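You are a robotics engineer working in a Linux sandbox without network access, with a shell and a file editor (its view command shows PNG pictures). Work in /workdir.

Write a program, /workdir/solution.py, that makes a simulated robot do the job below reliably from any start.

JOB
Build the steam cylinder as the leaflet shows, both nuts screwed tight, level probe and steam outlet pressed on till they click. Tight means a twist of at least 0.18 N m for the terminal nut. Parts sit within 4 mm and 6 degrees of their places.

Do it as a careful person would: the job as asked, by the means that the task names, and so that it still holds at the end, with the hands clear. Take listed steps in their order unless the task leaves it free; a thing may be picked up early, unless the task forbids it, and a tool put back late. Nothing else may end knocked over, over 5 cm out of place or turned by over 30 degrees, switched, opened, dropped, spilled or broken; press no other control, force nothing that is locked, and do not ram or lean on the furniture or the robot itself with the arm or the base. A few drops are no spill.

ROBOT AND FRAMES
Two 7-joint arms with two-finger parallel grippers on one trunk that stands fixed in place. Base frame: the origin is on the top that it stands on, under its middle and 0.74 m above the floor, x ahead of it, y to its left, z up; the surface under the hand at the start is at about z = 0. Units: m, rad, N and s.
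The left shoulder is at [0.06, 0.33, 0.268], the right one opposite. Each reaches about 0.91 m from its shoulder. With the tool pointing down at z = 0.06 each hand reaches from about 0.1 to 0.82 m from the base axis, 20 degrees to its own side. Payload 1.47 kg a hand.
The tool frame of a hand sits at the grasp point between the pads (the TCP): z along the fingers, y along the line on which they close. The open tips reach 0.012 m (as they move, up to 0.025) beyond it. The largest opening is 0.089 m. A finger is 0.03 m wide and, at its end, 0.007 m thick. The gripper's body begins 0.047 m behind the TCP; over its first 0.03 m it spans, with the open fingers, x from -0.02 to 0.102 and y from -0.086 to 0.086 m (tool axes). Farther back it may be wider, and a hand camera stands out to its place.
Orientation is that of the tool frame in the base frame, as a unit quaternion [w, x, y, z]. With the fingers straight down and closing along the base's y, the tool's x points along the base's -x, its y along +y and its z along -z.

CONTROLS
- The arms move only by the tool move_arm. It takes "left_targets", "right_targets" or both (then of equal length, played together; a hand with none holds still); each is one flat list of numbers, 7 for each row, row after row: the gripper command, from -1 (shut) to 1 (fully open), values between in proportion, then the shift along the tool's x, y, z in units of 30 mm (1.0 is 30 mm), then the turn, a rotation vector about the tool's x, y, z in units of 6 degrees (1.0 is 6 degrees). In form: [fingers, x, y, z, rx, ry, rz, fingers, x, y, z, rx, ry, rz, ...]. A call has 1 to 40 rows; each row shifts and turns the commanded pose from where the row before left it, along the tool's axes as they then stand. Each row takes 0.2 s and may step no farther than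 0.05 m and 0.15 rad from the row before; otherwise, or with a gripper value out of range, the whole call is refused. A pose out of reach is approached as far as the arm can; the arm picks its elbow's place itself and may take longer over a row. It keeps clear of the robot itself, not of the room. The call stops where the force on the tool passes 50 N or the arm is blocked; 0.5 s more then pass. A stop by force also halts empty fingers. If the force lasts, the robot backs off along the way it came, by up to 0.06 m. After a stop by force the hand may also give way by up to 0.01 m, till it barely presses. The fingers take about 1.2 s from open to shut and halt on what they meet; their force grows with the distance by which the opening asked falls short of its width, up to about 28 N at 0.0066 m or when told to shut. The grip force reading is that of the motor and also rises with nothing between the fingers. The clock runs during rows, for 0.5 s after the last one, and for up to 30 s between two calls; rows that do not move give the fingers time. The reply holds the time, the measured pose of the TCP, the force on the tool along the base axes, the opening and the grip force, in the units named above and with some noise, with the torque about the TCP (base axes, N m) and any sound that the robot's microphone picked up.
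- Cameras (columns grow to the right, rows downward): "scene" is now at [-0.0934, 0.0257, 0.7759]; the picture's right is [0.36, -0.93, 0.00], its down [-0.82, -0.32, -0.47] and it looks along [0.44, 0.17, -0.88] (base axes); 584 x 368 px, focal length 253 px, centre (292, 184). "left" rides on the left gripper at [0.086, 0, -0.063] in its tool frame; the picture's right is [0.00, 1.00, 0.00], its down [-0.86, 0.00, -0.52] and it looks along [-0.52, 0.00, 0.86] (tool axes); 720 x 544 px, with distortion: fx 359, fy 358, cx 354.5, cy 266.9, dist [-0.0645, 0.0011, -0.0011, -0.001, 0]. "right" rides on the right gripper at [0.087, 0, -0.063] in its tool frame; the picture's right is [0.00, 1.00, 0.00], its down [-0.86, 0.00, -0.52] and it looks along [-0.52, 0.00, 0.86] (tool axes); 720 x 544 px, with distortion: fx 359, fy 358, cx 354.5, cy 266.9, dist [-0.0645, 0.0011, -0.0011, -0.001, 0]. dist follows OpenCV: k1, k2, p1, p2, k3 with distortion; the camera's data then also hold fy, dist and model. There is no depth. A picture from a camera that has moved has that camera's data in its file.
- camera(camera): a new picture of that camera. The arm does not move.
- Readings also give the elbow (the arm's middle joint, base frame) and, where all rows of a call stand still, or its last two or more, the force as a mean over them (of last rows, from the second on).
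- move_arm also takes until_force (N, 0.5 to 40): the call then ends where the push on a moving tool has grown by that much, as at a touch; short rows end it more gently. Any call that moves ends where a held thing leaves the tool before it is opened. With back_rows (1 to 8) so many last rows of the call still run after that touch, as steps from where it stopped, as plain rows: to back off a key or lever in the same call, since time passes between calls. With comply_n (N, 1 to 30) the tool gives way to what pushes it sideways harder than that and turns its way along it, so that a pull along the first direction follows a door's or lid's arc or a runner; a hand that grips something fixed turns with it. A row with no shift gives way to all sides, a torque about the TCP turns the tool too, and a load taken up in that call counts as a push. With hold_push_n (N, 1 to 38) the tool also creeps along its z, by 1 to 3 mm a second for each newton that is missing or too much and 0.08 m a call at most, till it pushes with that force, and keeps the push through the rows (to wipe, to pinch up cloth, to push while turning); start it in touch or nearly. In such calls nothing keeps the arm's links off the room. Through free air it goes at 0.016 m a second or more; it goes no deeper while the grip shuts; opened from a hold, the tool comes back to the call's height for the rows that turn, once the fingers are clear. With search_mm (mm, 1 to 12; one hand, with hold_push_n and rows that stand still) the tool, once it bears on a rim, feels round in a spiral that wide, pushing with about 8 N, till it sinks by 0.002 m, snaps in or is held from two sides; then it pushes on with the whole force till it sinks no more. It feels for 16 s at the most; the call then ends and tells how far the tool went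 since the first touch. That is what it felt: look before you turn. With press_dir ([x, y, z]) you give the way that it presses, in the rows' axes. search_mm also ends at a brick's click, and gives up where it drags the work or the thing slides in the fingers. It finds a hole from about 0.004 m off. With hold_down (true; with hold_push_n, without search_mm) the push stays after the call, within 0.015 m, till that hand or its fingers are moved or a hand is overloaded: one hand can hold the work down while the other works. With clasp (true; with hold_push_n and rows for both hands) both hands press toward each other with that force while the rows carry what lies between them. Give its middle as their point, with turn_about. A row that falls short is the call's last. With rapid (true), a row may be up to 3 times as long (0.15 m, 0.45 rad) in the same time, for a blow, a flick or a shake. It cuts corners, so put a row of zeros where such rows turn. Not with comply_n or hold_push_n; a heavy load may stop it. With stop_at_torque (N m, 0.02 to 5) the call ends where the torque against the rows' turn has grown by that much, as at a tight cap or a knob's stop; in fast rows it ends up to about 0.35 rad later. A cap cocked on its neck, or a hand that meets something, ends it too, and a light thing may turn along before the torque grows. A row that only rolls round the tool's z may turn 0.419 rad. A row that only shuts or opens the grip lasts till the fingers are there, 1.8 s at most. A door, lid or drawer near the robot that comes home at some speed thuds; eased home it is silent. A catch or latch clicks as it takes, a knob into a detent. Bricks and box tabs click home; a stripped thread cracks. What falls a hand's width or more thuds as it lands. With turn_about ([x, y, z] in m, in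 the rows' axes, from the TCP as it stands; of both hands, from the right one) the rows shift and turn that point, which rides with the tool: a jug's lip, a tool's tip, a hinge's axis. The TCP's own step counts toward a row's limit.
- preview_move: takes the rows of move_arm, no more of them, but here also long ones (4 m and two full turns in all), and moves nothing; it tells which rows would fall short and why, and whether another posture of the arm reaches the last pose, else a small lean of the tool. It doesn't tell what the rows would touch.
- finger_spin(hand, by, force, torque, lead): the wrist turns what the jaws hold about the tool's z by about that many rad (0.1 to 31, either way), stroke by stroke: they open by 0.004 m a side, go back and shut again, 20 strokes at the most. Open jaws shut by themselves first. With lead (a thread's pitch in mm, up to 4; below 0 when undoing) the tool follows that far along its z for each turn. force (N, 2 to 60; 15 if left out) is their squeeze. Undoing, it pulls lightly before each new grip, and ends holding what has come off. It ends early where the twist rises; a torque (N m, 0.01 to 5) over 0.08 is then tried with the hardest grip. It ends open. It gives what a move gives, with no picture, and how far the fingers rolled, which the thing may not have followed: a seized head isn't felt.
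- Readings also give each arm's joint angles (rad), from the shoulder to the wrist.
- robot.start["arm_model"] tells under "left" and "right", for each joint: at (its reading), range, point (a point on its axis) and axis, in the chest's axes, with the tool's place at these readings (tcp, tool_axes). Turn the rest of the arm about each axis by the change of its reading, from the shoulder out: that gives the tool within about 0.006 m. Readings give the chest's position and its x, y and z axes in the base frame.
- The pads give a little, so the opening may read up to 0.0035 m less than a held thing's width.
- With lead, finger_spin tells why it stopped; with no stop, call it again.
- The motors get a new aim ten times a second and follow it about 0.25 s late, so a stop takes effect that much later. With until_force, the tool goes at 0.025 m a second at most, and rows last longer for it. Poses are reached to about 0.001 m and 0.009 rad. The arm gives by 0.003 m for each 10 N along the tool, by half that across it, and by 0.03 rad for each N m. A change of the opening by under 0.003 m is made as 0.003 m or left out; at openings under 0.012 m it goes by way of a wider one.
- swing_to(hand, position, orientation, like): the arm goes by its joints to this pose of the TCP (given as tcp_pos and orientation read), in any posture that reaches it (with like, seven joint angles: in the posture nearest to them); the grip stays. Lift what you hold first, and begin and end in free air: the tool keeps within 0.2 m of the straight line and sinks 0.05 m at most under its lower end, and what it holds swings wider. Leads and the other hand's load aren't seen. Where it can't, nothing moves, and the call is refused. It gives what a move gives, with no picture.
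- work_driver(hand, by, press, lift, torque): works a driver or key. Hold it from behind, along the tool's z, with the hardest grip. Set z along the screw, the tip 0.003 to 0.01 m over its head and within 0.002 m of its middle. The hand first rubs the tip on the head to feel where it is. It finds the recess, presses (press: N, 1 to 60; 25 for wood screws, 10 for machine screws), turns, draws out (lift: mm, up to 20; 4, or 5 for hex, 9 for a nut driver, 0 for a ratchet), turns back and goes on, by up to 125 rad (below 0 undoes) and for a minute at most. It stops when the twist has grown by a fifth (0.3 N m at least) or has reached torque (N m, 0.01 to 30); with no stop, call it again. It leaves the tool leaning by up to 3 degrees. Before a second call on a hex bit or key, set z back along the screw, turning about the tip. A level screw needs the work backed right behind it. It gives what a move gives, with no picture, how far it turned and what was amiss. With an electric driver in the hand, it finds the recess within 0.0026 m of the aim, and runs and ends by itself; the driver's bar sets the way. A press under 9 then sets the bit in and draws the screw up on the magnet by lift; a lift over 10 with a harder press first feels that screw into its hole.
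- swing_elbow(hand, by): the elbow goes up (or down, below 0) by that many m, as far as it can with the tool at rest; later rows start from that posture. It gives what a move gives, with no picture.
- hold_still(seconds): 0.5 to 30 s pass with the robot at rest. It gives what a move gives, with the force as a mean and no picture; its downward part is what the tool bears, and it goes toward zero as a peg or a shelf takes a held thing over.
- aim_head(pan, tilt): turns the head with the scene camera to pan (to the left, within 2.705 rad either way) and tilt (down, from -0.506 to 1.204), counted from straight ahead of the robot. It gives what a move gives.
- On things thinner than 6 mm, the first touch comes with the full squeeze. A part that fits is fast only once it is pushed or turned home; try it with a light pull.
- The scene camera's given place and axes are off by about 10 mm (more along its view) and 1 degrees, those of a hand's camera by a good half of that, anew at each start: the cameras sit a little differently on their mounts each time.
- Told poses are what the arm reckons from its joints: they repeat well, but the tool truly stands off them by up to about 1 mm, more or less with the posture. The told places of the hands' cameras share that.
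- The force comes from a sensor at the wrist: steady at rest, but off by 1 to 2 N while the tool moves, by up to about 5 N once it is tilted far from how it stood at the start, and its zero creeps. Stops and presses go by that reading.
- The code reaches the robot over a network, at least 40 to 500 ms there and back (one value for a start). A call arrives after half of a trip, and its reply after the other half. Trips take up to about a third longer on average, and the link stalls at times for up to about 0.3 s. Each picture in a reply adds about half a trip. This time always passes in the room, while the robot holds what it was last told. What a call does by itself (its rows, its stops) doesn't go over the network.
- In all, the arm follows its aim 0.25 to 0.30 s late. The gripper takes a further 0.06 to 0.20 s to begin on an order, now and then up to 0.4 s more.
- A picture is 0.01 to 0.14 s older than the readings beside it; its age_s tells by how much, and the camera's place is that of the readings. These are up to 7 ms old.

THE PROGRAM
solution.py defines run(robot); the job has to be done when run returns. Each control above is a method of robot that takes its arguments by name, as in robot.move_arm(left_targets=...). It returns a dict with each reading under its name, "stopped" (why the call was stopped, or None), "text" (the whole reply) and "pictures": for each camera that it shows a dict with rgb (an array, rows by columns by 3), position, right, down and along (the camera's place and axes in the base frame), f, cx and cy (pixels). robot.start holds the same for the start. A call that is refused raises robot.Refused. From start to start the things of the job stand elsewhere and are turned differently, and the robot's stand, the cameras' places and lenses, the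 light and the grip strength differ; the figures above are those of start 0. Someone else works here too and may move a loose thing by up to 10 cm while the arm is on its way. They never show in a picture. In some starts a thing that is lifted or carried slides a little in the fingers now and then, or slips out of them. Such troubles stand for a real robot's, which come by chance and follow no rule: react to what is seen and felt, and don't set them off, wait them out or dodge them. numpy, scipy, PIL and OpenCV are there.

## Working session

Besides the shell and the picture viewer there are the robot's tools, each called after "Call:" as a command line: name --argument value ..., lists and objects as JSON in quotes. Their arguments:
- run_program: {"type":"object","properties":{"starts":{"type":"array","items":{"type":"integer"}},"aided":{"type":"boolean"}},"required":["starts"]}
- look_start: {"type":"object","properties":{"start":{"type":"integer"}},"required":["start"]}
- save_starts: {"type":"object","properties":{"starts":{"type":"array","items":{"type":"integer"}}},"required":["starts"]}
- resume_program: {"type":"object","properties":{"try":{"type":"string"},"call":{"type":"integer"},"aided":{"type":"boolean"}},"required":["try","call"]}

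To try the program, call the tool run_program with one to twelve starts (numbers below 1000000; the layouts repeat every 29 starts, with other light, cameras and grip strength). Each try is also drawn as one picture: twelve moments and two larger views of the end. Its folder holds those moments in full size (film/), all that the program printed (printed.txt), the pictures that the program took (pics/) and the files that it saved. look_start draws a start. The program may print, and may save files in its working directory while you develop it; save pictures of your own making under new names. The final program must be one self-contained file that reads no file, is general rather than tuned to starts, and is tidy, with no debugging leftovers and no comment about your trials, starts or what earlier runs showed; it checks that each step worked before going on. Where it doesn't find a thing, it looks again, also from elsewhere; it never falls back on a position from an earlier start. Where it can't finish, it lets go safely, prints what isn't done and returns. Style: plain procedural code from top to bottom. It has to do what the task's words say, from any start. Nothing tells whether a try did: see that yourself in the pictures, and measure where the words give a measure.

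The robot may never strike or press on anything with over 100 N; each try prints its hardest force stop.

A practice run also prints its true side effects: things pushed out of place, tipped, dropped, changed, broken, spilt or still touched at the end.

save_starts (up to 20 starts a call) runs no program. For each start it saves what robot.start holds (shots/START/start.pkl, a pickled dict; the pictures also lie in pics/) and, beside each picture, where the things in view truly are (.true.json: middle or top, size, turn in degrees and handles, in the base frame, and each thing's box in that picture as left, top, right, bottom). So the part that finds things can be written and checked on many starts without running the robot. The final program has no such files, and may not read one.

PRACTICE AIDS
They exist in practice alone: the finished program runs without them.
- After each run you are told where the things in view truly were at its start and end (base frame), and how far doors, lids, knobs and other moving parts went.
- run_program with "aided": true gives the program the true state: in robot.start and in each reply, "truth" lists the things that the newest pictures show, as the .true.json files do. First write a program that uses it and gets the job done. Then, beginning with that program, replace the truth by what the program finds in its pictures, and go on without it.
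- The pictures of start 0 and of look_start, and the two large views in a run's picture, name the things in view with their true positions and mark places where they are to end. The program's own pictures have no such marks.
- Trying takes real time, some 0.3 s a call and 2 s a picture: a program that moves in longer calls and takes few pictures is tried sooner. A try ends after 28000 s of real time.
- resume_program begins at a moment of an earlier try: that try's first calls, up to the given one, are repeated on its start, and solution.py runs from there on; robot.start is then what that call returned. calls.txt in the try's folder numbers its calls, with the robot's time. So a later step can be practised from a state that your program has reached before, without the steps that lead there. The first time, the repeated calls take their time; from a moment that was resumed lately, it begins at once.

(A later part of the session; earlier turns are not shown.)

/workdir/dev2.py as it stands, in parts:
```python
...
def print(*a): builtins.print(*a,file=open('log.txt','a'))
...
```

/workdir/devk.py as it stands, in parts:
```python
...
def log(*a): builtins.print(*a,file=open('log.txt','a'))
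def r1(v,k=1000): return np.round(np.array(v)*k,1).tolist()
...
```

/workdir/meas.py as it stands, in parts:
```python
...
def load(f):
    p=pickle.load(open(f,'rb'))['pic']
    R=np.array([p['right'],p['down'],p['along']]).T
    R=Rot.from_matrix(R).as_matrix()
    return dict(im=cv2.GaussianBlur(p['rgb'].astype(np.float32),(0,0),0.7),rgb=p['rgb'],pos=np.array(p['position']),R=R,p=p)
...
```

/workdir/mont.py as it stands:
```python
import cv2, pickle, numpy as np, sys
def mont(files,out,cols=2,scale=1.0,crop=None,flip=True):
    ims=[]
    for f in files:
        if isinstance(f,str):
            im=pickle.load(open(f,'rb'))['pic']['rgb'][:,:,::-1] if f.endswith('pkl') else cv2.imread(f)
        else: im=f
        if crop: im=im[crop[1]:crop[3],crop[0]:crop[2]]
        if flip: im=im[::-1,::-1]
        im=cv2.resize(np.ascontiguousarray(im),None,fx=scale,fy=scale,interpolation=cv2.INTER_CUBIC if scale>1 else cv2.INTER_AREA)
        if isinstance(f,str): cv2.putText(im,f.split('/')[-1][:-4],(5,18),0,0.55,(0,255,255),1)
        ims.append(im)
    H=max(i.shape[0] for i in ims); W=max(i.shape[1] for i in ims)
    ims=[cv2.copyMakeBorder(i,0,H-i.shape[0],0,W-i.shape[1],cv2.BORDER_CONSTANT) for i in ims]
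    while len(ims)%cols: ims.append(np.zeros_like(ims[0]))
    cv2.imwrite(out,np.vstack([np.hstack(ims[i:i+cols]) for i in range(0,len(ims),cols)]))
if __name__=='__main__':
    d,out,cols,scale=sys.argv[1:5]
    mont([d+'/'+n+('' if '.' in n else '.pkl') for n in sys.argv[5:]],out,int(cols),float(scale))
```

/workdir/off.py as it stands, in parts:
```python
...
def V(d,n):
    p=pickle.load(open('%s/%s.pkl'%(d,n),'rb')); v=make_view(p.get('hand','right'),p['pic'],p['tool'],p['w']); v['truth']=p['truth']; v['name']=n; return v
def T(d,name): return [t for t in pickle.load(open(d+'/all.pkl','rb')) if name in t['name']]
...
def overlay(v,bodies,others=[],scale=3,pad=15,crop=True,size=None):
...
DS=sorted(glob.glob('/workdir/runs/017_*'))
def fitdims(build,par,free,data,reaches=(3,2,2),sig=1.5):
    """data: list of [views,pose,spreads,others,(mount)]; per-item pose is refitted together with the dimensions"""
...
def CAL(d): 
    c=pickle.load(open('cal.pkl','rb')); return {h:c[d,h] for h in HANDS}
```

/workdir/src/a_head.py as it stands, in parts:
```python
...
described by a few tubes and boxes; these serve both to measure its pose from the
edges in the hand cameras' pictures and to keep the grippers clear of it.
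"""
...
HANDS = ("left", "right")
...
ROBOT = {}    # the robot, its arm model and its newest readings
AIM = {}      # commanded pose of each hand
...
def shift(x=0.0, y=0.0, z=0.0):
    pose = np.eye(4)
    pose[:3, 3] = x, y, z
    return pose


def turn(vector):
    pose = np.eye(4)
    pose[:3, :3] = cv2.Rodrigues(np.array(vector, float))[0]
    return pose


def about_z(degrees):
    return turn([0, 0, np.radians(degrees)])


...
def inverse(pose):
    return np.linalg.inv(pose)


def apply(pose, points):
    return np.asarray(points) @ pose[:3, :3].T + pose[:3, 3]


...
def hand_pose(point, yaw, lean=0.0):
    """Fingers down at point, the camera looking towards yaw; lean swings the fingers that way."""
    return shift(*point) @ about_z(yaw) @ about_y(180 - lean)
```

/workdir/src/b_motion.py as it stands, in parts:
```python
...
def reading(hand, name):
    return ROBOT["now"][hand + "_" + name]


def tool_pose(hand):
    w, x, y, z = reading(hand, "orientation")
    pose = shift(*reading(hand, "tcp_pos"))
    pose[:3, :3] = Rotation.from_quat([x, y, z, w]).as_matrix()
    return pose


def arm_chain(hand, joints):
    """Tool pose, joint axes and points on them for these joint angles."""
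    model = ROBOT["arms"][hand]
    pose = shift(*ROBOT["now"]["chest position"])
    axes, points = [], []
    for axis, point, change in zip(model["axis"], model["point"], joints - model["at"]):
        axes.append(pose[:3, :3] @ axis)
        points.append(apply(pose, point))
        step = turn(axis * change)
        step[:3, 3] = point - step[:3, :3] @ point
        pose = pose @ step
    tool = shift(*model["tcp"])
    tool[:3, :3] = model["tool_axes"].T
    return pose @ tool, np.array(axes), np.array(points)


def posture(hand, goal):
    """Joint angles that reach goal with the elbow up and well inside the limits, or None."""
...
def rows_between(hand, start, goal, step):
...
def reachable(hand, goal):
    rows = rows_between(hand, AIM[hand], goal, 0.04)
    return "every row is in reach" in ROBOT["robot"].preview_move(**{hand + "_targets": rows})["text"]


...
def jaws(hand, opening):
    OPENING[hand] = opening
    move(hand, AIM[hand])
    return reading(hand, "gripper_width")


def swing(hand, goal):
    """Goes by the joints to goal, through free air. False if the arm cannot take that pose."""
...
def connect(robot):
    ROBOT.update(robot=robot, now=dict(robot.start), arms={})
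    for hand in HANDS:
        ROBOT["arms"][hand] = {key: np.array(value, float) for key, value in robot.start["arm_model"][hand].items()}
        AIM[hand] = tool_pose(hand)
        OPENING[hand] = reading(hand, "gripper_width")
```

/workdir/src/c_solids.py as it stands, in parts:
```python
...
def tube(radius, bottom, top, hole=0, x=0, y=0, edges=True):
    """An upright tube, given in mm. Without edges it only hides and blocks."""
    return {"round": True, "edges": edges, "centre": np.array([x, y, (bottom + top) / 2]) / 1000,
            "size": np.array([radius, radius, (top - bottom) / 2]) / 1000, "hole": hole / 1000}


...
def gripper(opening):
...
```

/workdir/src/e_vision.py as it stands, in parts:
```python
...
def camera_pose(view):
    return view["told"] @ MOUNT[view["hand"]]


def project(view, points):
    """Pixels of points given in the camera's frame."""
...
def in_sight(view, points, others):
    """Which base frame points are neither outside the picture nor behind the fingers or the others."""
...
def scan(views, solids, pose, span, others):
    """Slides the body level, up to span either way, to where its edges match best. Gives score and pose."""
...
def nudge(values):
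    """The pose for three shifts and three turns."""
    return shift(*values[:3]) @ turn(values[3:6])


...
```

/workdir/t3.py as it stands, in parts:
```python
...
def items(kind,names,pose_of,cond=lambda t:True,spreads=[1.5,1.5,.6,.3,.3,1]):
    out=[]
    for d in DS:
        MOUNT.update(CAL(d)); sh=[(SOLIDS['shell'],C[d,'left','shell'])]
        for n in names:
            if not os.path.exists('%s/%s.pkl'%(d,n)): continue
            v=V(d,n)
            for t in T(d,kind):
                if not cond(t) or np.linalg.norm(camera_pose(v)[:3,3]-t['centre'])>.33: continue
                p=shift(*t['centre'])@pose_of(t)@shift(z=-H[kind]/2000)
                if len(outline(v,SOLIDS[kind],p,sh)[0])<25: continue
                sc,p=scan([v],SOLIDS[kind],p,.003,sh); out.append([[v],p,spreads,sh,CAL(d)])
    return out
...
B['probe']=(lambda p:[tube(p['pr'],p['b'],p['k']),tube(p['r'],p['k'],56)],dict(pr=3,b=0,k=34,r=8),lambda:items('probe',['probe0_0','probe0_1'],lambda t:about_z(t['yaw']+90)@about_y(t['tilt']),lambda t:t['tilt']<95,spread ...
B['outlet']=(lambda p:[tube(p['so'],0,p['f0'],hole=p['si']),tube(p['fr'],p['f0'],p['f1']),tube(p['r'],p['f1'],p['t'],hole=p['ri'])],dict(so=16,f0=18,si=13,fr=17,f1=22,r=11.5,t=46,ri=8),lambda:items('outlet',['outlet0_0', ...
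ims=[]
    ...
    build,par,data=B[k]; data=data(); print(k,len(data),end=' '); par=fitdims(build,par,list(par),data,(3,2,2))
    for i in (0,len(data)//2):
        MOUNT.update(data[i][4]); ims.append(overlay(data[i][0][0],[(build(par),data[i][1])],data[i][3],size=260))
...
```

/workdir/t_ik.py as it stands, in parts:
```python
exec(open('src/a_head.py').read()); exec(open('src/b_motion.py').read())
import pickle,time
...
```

View /workdir/v/a.png

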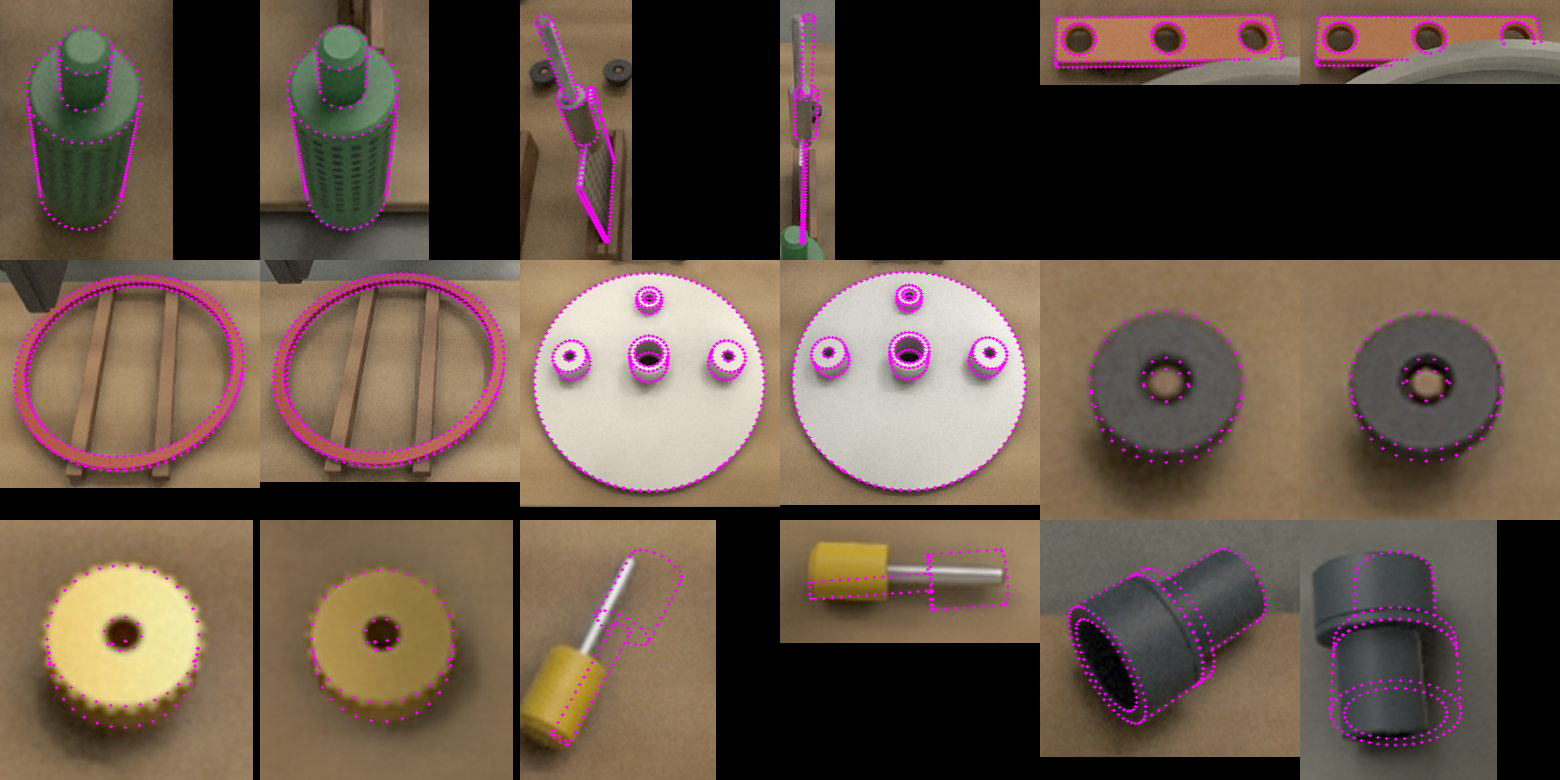

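```bash
cd /workdir && python3 - <<'EOF'
s=open('t3.py').read()
s=s.replace("sc,p=scan([v],SOLIDS[kind],p,.003,sh);","c=shift(*t['centre']); alt=[p,c@about_z(180)@inverse(c)@p] if kind in('probe','outlet') else [p@turn([np.radians(a),0,0]) for a in (-2,-1,0,1,2)] if kind=='electrode' else [p]\n                sc,p=max([scan([v],SOLIDS[kind],q,.003,sh) for q in alt],key=lambda f:f[0]);")
s=s.replace("ims=[]\n","ims=[];KEEP={}\n").replace("    for i in (0,len(data)//2):","    KEEP[k]=[(it[0][0]['name'],it[1],it[4]) for it in data]\n    for i in (0,len(data)//2):")
open('t3.py','w').write(s)
EOF
python3 t3.py electrode probe outlet
cat > t4.py <<'EOF'
exec(open('off.py').read())
C=pickle.load(open('cal.pkl','rb'))
from collections import defaultdict
ST=defaultdict(list)
def col(v,P,others=[]):
    P=np.array(P,float); P=P[in_sight(v,P,others)]
    if len(P)==0: return None
    u=np.rint(project(v,apply(inverse(camera_pose(v)),P))).astype(int); return np.median(v['image'][u[:,1],u[:,0]],0)
ring=lambda c,r,z:[[c[0]+r*np.cos(a),c[1]+r*np.sin(a),z] for a in np.linspace(0,6.28,24)]
for d in DS:
    MOUNT.update(CAL(d)); s=C[d,'left','shell']; sh=[(SOLIDS['shell'],s)]; W={}
    for h,k in (('left','L'),('right','R')): W[h]=np.median([col(V(d,'cal%s%d'%(k,i)),ring(s[:3,3],.0784,.149)) for i in range(4)],0)
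    print(d[-2:],W['left'].round(),W['right'].round(),end=' | ')
    for i in range(4):
        v=V(d,'sv%d'%i); w=W[v['hand']]
        def add(n,P):
            c=col(v,P,sh)
            if c is not None: c=c/w; ST[n].append([np.log(c[0]/c[1]),np.log(c[2]/c[1]),np.log(c[1])])
        for t in T(d,''):
            c=np.array(t['centre']); n=t['name'].split()[-1]
            if n=='nut': add(n,ring(c,.008,c[2]+.007) if t['tilt']<5 else [c+[0,0,.005]])
            if n=='washer': add(n,ring(c,.008,.026))
            if n=='gasket': add(n,ring(c,.072,.027))
            if n=='lid': add(n,ring(c,.066,.018))
            if n=='bar': add(n,[c+[0,y,.005] for y in (-.025,.025)])
            if n in('strainer','outlet'): add(n,[c])
            if n=='probe':
                a=np.radians(t['yaw']+90); cs=[col(v,[c+k*.017*np.array([np.cos(a),np.sin(a),0])],sh) for k in (-1,1)]
                if all(x is not None for x in cs): x=min(cs,key=lambda x:x[2]/x[1])/w; ST[n].append([np.log(x[0]/x[1]),np.log(x[2]/x[1]),np.log(x[1])])
        for x,y in ((.13,-.39),(.1,.38),(-.1,.38),(0,-.12),(.15,-.3)): add('wood',[s[:3,3]+[x,y,.012]])
        for x,y in ((-.22,-.1),(-.21,.2),(.24,-.2)): add('table',[s[:3,3]+[x,y,0]])
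        add('holder',[s[:3,3]+[-.035,-.297,.048]]); add('rail',[s[:3,3]+[-.085,.217,.022]])
print()
for n,a in ST.items(): a=np.array(a); print('%9s %3d'%(n,len(a)),*[np.percentile(a[:,k],[2,15,50,85,98]) for k in range(3)])
EOF
python3 t4.py
```

```text
electrode 60 score 0.44 {'w': (30.15, 0.05), 'h': (86.26, 0.18), 'cr': (6.64, 0.02), 'cb': (85.8, 0.46), 'ct': (117.19, 0.2), 'sr': (2.82, 0.02), 't': (160.14, 0.2)}
probe 13 score 0.45 {'pr': (2.17, 0.04), 'b': (0.39, 0.21), 'k': (34.54, 0.11), 'r': (7.99, 0.04)}
outlet 14 score 0.38 {'so': (16.77, 0.04), 'f0': (18.12, 0.07), 'si': (13.15, 0.08), 'fr': (16.81, 0.07), 'f1': (21.59, 0.11), 'r': (11.42, 0.04), 't': (45.73, 0.09), 'ri': (8.38, 0.61)}
30 [190. 183. 164.] [160. 152. 138.] | 33 [174. 169. 155.] [164. 162. 149.] | 36 [183. 178. 161.] [181. 177. 158.] | 39 [170. 163. 146.] [162. 156. 141.] | 40 [179. 177. 166.] [155. 149. 135.] | 44 [179. 176. 164.] [155. 155. 144.] | 45 [177. 172. 160.] [167. 168. 157.] | 54 [218. 212. 203.] [197. 202. 201.] | 
 strainer  24 [-0.73 -0.7  -0.61 -0.57 -0.21] [-0.61 -0.55 -0.47 -0.41 -0.16] [-1.41 -1.33 -0.99 -0.8  -0.54]
      bar  31 [0.46 0.47 0.52 0.56 0.57] [-0.78 -0.72 -0.57 -0.45 -0.42] [-0.69 -0.61 -0.53 -0.38 -0.31]
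   gasket  23 [0.66 0.75 0.77 0.83 0.91] [-0.34 -0.23 -0.17 -0.14 -0.13] [-1.56 -1.14 -0.99 -0.93 -0.8 ]
      lid  23 [-0.01 -0.    0.    0.    0.01] [-0.01 -0.01 -0.    0.    0.  ] [-0.24 -0.09 -0.02  0.05  0.16]
   washer  58 [-0.01 -0.01  0.    0.01  0.03] [0.01 0.03 0.05 0.06 0.07] [-1.66 -1.5  -1.37 -1.24 -1.13]
      nut  55 [0.08 0.18 0.22 0.23 0.83] [-3.16 -0.78 -0.72 -0.66 -0.45] [-3.25 -0.82 -0.5  -0.08  0.23]
     wood  97 [0.   0.18 0.2  0.22 0.23] [-0.37 -0.34 -0.32 -0.3  -0.17] [-0.75 -0.59 -0.46 -0.38 -0.3 ]
    table  73 [-0.04 -0.03 -0.02 -0.01 -0.01] [-0.07 -0.05 -0.02 -0.01  0.  ] [-1.07 -0.87 -0.67 -0.52 -0.39]
     rail  20 [0.27 0.27 0.28 0.3  0.31] [-0.35 -0.31 -0.28 -0.25 -0.24] [-0.83 -0.73 -0.69 -0.63 -0.57]
    probe  27 [0.17 0.18 0.19 0.21 0.22] [-1.44 -1.4  -1.13 -0.92 -0.78] [-0.48 -0.33 -0.23 -0.05 -0.01]
   outlet  26 [-0.18 -0.15 -0.13 -0.08 -0.07] [0.1  0.11 0.13 0.15 0.18] [-1.94 -1.67 -1.23 -0.9  -0.78]
   holder  25 [0.29 0.29 0.31 0.32 0.34] [-0.35 -0.34 -0.31 -0.27 -0.25] [-1.17 -0.91 -0.81 -0.68 -0.58]
```

View /workdir/v/a.png

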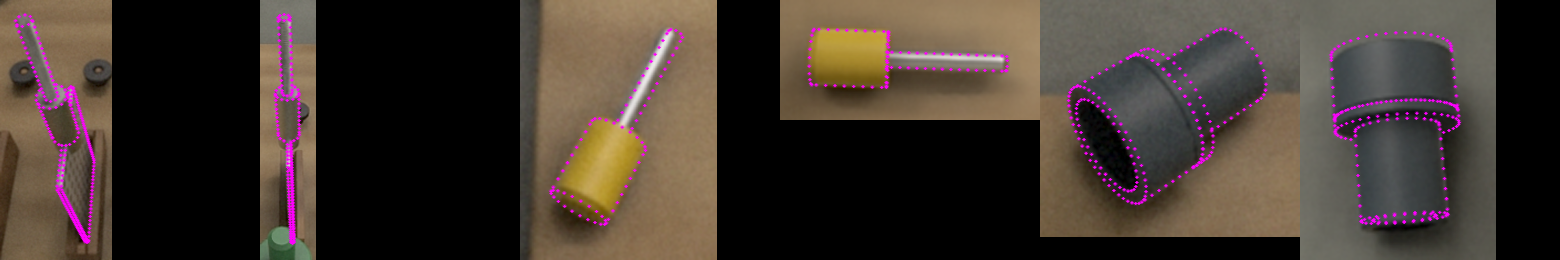

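```bash
cd /workdir && sed -i "s/dict(so=16,f0=18,si=13,fr=17,f1=22,r=11.5,t=46,ri=8)/dict(so=16,f0=15,si=13,fr=17,f1=18.5,r=11.5,t=46,ri=8)/" t3.py && python3 t3.py outlet && cp v/a.png v/b.png && cat > t5.py <<'EOF'
exec(open('off.py').read())
C=pickle.load(open('cal.pkl','rb'))
def build(p): return [box(-p['bx'],p['bx'],-p['by'],p['by'],0,12)]+[box(75-p['ex'],75+p['ex'],y-p['ew'],y+p['ew'],12,p['eh']) for y in (-162,-227)]+[tube(p['hr'],12,p['hh'],x=-35,y=-290)]\
  +[box(-85-p['gl'],-85+p['gl'],190+s*p['gy']-p['gw'],190+s*p['gy']+p['gw'],12,22) for s in (-1,1)]+[box(-130-p['rl'],-130+p['rl'],s*p['ry']-p['rw'],s*p['ry']+p['rw'],12,22) for s in (-1,1)]+[tube(p['pr'],12,21,x=-35,y=y) for y in (-160,-220)]
par=dict(bx=170,by=420,ex=37,ew=8,eh=52,hr=11,hh=48,gl=80,gy=24,gw=4,rl=17,ry=28,rw=4,pr=6.5)
M={'right':nudge(np.array([-2.9,7.8,11.4,-1,-1,7])/1000)}
sh=[(SOLIDS['shell'],shift(.355,.18,0))]
data=[[[V('runs/016_start0',n)],shift(.355,.18,0),[1,1,.5,.2,.2,.2],sh,M] for n in ('probe_in','outlet_in','p8','p0','p2')]+[[[V('runs/015_start0',n)],shift(.355,.18,0),[1,1,.5,.2,.2,.2],sh,M] for n in ('p8','p5','p2')]
par=fitdims(build,par,list(par),data,(6,5,4,3,2,2),sig=4)
mont([overlay(data[i][0][0],[(build(par),data[i][1])],sh,scale=1,crop=False) for i in (0,5)]+[cv2.imread('v/b.png')[::-1,::-1][:,:520]],'v/a.png',2)
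EOF
python3 t5.py
```

```text
outlet 14 score 0.46 {'so': (16.84, 0.04), 'f0': (15.06, 0.06), 'si': (13.21, 0.08), 'fr': (16.86, 0.05), 'f1': (18.46, 0.07), 'r': (11.43, 0.04), 't': (45.67, 0.09), 'ri': (8.55, 0.53)}
score 0.53 {'bx': (170.12, 0.21), 'by': (421.0, 0.24), 'ex': (41.93, 0.12), 'ew': (9.56, 0.08), 'eh': (49.85, 0.13), 'hr': (10.84, 0.09), 'hh': (47.49, 0.46), 'gl': (78.56, 0.3), 'gy': (25.03, 0.04), 'gw': (4.8, 0.04), 'rl': (15.77, 0.25), 'ry': (29.94, 0.13), 'rw': (4.07, 0.13), 'pr': (6.89, 0.07)}
```

View /workdir/v/a.png

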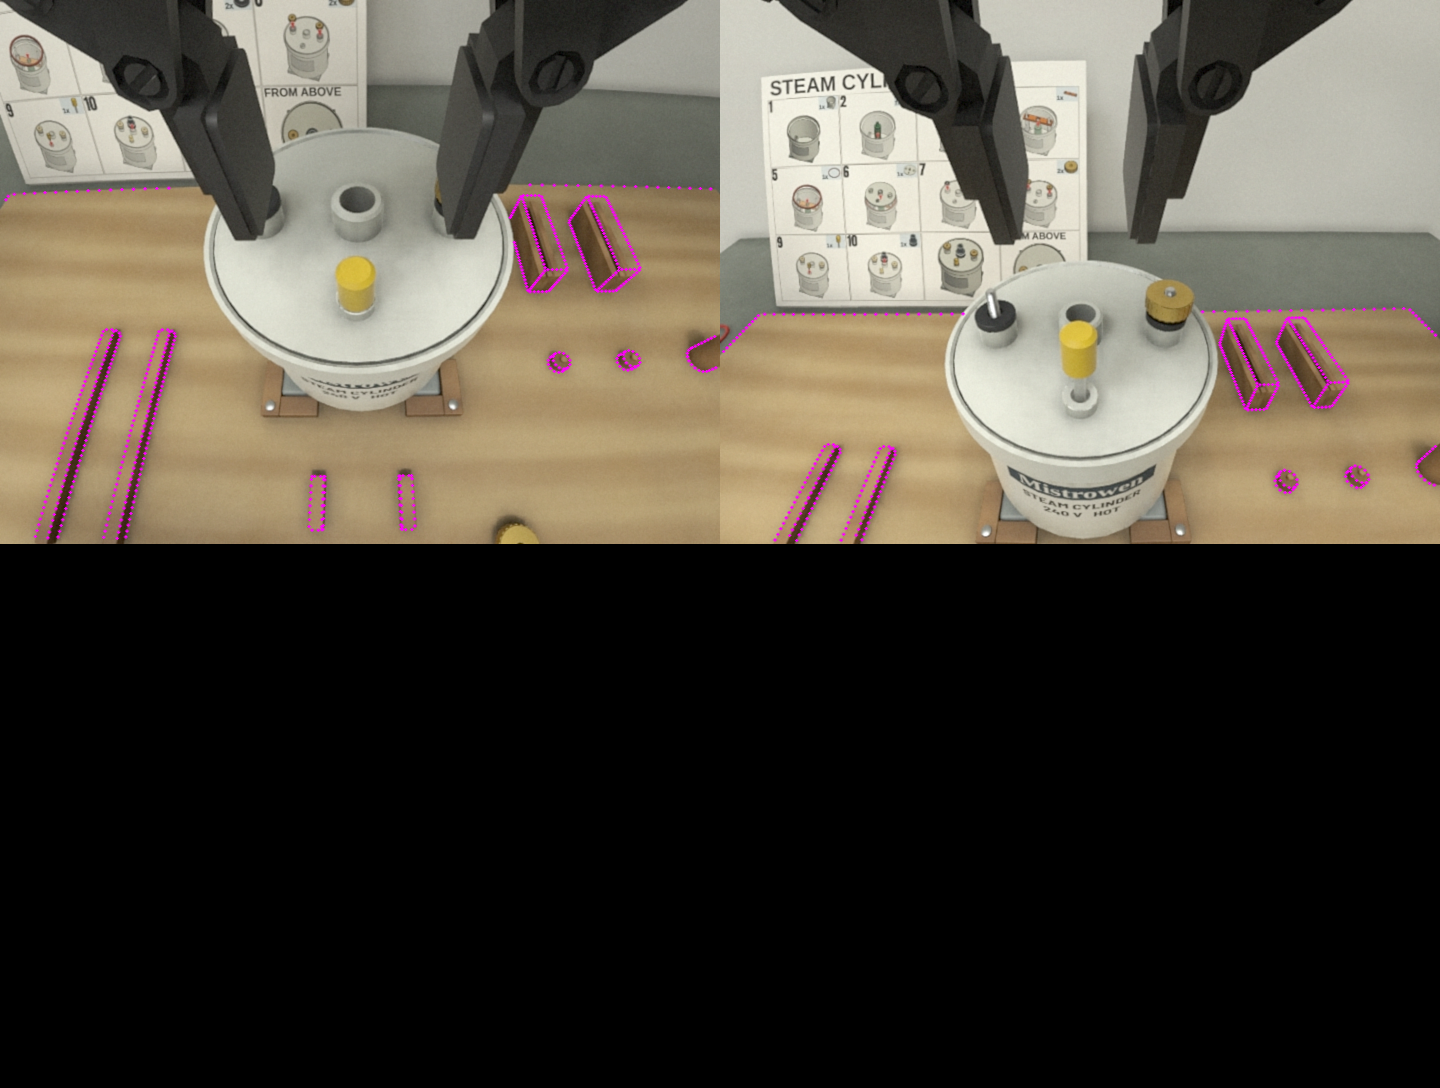

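```bash
cd /workdir && cat > solution.py <<'EOF'
for f in ('src/a_head.py','src/b_motion.py','devk.py'): exec(open('/workdir/'+f).read())
def go(h,p,yaw,lean=0,tag='swing'):
    ok=swing(h,hand_pose(p,yaw,lean))
    if not ok: log('refused',h,r1(p),yaw,lean,posture(h,hand_pose(p,yaw,lean)) is not None)
    return ok
def shot(h,name):
    r=ROBOT['robot'].camera(camera=h)
    pickle.dump(dict(pic=r['pictures'][h],hand=h,tool=tool_pose(h),other=tool_pose('left'),ow=reading('left','gripper_width'),q=reading('left','joint angles'),w=reading(h,'gripper_width'),truth=r.get('truth')),open(name+'.pkl','wb'))
def pv(h,g):
    t=robot_.preview_move(**{h+'_targets':rows_between(h,AIM[h],g,.04)})['text']
    return 'ok' if 'every row is in reach' in t else t[:230].replace('\n',' ')
def run(robot):
    global robot_; robot_=robot
    connect(robot); L,R=HANDS
    go(L,[.36,.26,.30],180); go(R,[.36,-.04,.39],90,55)
    for w in (.089,.03):
        jaws(L,w)
        for yaw in (180,90): go(L,[.36,.26,.30],yaw); shot(R,'g%d_%d'%(yaw,w*1000))
    go(L,[.3,.55,.33],180)
    for p in ([.177,-.273,.04],[.217,-.294,.04],[.254,-.308,.04],[.118,-.053,.04],[.132,-.134,.04],[.157,.004,.04]):
        for yaw,lean in ((0,0),(90,0),(180,0),(-90,0),(0,-20),(0,-35),(90,-20),(90,-35),(180,20),(60,-30)):
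            g=hand_pose(p,yaw,lean)
            if posture(R,g) is None or posture(R,shift(z=.13)@g) is None: continue
            if not swing(R,shift(z=.25)@g): log(p,yaw,lean,'hover refused',posture(R,shift(z=.25)@g) is not None); continue
            log(p,yaw,lean,np.degrees(posture(R,g)).round().astype(int).tolist(),pv(R,g))
    for park in ([.3,-.52,.33],[.1,-.7,.33]):
      go(R,park,180); log('left, right parked',park)
      for p in ([.177,-.273,.04],[.217,-.294,.04],[.254,-.308,.04]):
        for yaw,lean in ((0,0),(180,0),(-90,0),(-90,20),(90,-20),(0,-20)):
            g=hand_pose(p,yaw,lean)
            if posture(L,g) is None: continue
            if not swing(L,shift(z=.2)@g): log(p,yaw,lean,'hover refused',posture(L,shift(z=.2)@g) is not None); continue
            log(p,yaw,lean,pv(L,g))
      go(L,[.3,.55,.33],180)
EOF
```

```text
(no output)
```

Call:
run_program --starts '[40]' --aided true

```text
start 40: the program ran to its end; ended at 150 s after 111 calls; force stops 0; side effects: none; picture: runs/018_start40/film.png
truly, at the start (base frame, m): tall strainer middle [0.52, -0.15, 0.066], turned -167.0 degrees; electrode middle [0.43, -0.082, 0.092], turned -90.0 degrees; electrode middle [0.43, -0.147, 0.092], turned -90.0 degrees; spacer bar middle [0.225, 0.08, 0.027], turned -90.0 degrees; rim gasket middle [0.27, 0.27, 0.025], turned -90.0 degrees; cylinder lid middle [0.44, 0.27, 0.024], turned -90.0 degrees; sealing washer middle [0.32, -0.08, 0.024], turned -90.0 degrees; sealing washer middle [0.32, -0.14, 0.024], turned -90.0 degrees; terminal nut middle [0.177, -0.273, 0.012], turned -62.0 degrees; terminal nut middle [0.207, -0.063, 0.019], turned -117.0 degrees; level probe middle [0.254, -0.308, 0.02], turned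 15.0 degrees; steam outlet middle [0.245, -0.247, 0.027], turned 143.0 degrees; cylinder shell middle [0.355, 0.08, 0.081], turned -90.0 degrees; blue work t-shirt middle [0.358, -0.458, 0.048], its own corners (two of the hem, then the upper outer ends) [[0.349, -0.365, 0.009], [0.377, -0.468, 0.006], [0.228, -0.377, 0.016], [0.417, -0.389, 0.005]], the middle of its top edge [0.326, -0.567, 0.009], 12% lying open; cylinder kit board middle [0.355, 0.08, 0.024], turned -90.0 degrees; white laundry tote middle [0.335, -0.466, 0.038], turned -180.0 degrees
truly, at the end (base frame, m): tall strainer middle [0.52, -0.15, 0.066], turned -167.0 degrees; electrode middle [0.43, -0.082, 0.092], turned -90.0 degrees; electrode middle [0.43, -0.147, 0.092], turned -90.0 degrees; spacer bar middle [0.225, 0.08, 0.027], turned -90.0 degrees; rim gasket middle [0.27, 0.27, 0.025], turned -90.0 degrees; cylinder lid middle [0.44, 0.27, 0.024], turned -90.0 degrees; sealing washer middle [0.32, -0.08, 0.024], turned -90.0 degrees; sealing washer middle [0.32, -0.14, 0.024], turned -90.0 degrees; terminal nut middle [0.177, -0.273, 0.012], turned -62.0 degrees; terminal nut middle [0.207, -0.063, 0.019], turned -117.0 degrees; level probe middle [0.254, -0.308, 0.02], turned 15.0 degrees; steam outlet middle [0.245, -0.247, 0.027], turned 143.0 degrees; red lead middle [0.381, 0.551, 0.003]; yellow plug middle [0.224, 0.609, 0.007], turned -90.0 degrees; yellow lead middle [0.381, 0.598, 0.003]; green lead middle [0.381, 0.645, 0.003]
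```

```bash
cd /workdir && cut -c1-200 runs/018_start40/log.txt | sed 's/right hand//; s/would fall short//' ; cat > t6.py <<'EOF'
exec(open('off.py').read())
MOUNT.update(CAL('/workdir/runs/017_start40')); d='runs/018_start40'; ims=[]
for n in ('g180_89','g90_89','g180_30','g90_30'):
    p=pickle.load(open(d+'/'+n+'.pkl','rb')); v=V(d,n); ims.append(overlay(v,[(gripper(p['ow']),p['other'])],pad=30,size=620))
mont(ims,'v/a.png',4)
EOF
python3 t6.py
```

```text
[0.177, -0.273, 0.04] 90 -35 [56, -19, 0, 174, -23, 57, 163]  : row 6, 7 (row 6: the arm would meet the robot's body; short by 0.021 m and 0.0 rad; no clear posture reaches t
[0.177, -0.273, 0.04] 60 -30 [40, -19, 0, 172, -12, 56, 170] ok
[0.217, -0.294, 0.04] 90 -35 [43, -17, 0, 173, -31, 54, 158] ok
[0.217, -0.294, 0.04] 180 20 [9, -22, 0, 173, 4, 49, 6] ok
[0.217, -0.294, 0.04] 60 -30 [30, -15, 0, 169, -18, 54, 164] ok
[0.254, -0.308, 0.04] 90 -35 [34, -13, 0, 169, -38, 51, 155] ok
[0.254, -0.308, 0.04] 180 20 [5, -14, 0, 166, 2, 48, 3] ok
[0.254, -0.308, 0.04] 60 -30 [23, -9, 0, 164, -22, 52, 161] ok
[0.118, -0.053, 0.04] 0 0 [78, -11, 0, 167, 0, 25, -102] ok
[0.118, -0.053, 0.04] 90 0 [78, -11, 0, 167, 0, 25, 168] ok
[0.118, -0.053, 0.04] 180 0 [78, -11, 0, 167, 0, 25, 78] ok
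[0.118, -0.053, 0.04] -90 0 [78, -11, 0, 167, 0, 25, -12] ok
[0.118, -0.053, 0.04] 0 -20 [69, -6, 0, 160, 31, 38, -138] ok
[0.118, -0.053, 0.04] 0 -35 [59, 3, 0, 152, 39, 52, -152] ok
[0.118, -0.053, 0.04] 180 20 [68, -6, 0, 160, 31, 38, 42] ok
[0.132, -0.134, 0.04] 0 -20 [57, -19, 0, 172, 26, 41, -144] ok
[0.132, -0.134, 0.04] 0 -35 [47, -6, 0, 163, 32, 54, -158] ok
[0.132, -0.134, 0.04] 90 -20 [74, -12, 0, 164, -7, 47, 170] ok
[0.132, -0.134, 0.04] 180 20 [57, -19, 0, 172, 26, 41, 36] ok
[0.157, 0.004, 0.04] 0 0 [74, 0, 0, 154, 0, 26, -106] ok
[0.157, 0.004, 0.04] 90 0 [74, 0, 0, 154, 0, 26, 164] ok
[0.157, 0.004, 0.04] 180 0 [74, 0, 0, 154, 0, 26, 74] ok
[0.157, 0.004, 0.04] -90 0 [74, 0, 0, 154, 0, 26, -16] ok
[0.157, 0.004, 0.04] 0 -20 [66, 5, 0, 146, 29, 41, -138] ok
[0.157, 0.004, 0.04] 0 -35 [58, 13, 0, 138, 36, 55, -150] ok
[0.157, 0.004, 0.04] 180 20 [66, 5, 0, 146, 29, 41, 42] ok
left, right parked [0.3, -0.52, 0.33]
[0.177, -0.273, 0.04] 0 0 hover refused True
[0.177, -0.273, 0.04] 180 0 hover refused True
[0.177, -0.273, 0.04] -90 0 hover refused True
[0.177, -0.273, 0.04] -90 20 hover refused True
[0.177, -0.273, 0.04] 90 -20 hover refused True
[0.177, -0.273, 0.04] 0 -20 hover refused True
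[0.217, -0.294, 0.04] 0 0 hover refused True
[0.217, -0.294, 0.04] 180 0 left hand : row 2, 3, 4, 5 (row 2: the arm would meet the other arm; short by 0.04 m and 0.0 rad; no clear posture reaches the last pose from here; it does 
[0.217, -0.294, 0.04] -90 0 hover refused True
[0.217, -0.294, 0.04] -90 20 hover refused True
[0.217, -0.294, 0.04] 90 -20 hover refused True
[0.217, -0.294, 0.04] 0 -20 left hand : row 1, 2, 3, 4, 5 (row 1: the arm would meet the other arm; short by 0.008 m and 0.0 rad; another posture of the arm reaches the last pose)
[0.254, -0.308, 0.04] 0 0 left hand : row 1, 2, 3, 4, 5 (row 1: the arm would meet the other arm; short by 0.008 m and 0.0 rad; another posture of the arm reaches the last pose)
[0.254, -0.308, 0.04] 180 0 ok
[0.254, -0.308, 0.04] -90 0 ok
[0.254, -0.308, 0.04] -90 20 ok
[0.254, -0.308, 0.04] 90 -20 ok
[0.254, -0.308, 0.04] 0 -20 hover refused False
left, right parked [0.1, -0.7, 0.33]
[0.177, -0.273, 0.04] 0 0 hover refused True
[0.177, -0.273, 0.04] 180 0 hover refused True
[0.177, -0.273, 0.04] -90 0 hover refused True
[0.177, -0.273, 0.04] -90 20 hover refused True
[0.177, -0.273, 0.04] 90 -20 hover refused True
[0.177, -0.273, 0.04] 0 -20 hover refused True
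[0.217, -0.294, 0.04] 0 0 hover refused True
[0.217, -0.294, 0.04] 180 0 hover refused True
[0.217, -0.294, 0.04] -90 0 hover refused True
[0.217, -0.294, 0.04] -90 20 hover refused True
[0.217, -0.294, 0.04] 90 -20 hover refused True
[0.217, -0.294, 0.04] 0 -20 hover refused True
[0.254, -0.308, 0.04] 0 0 hover refused True
[0.254, -0.308, 0.04] 180 0 ok
[0.254, -0.308, 0.04] -90 0 hover refused True
[0.254, -0.308, 0.04] -90 20 hover refused True
[0.254, -0.308, 0.04] 90 -20 hover refused True
[0.254, -0.308, 0.04] 0 -20 hover refused False
```

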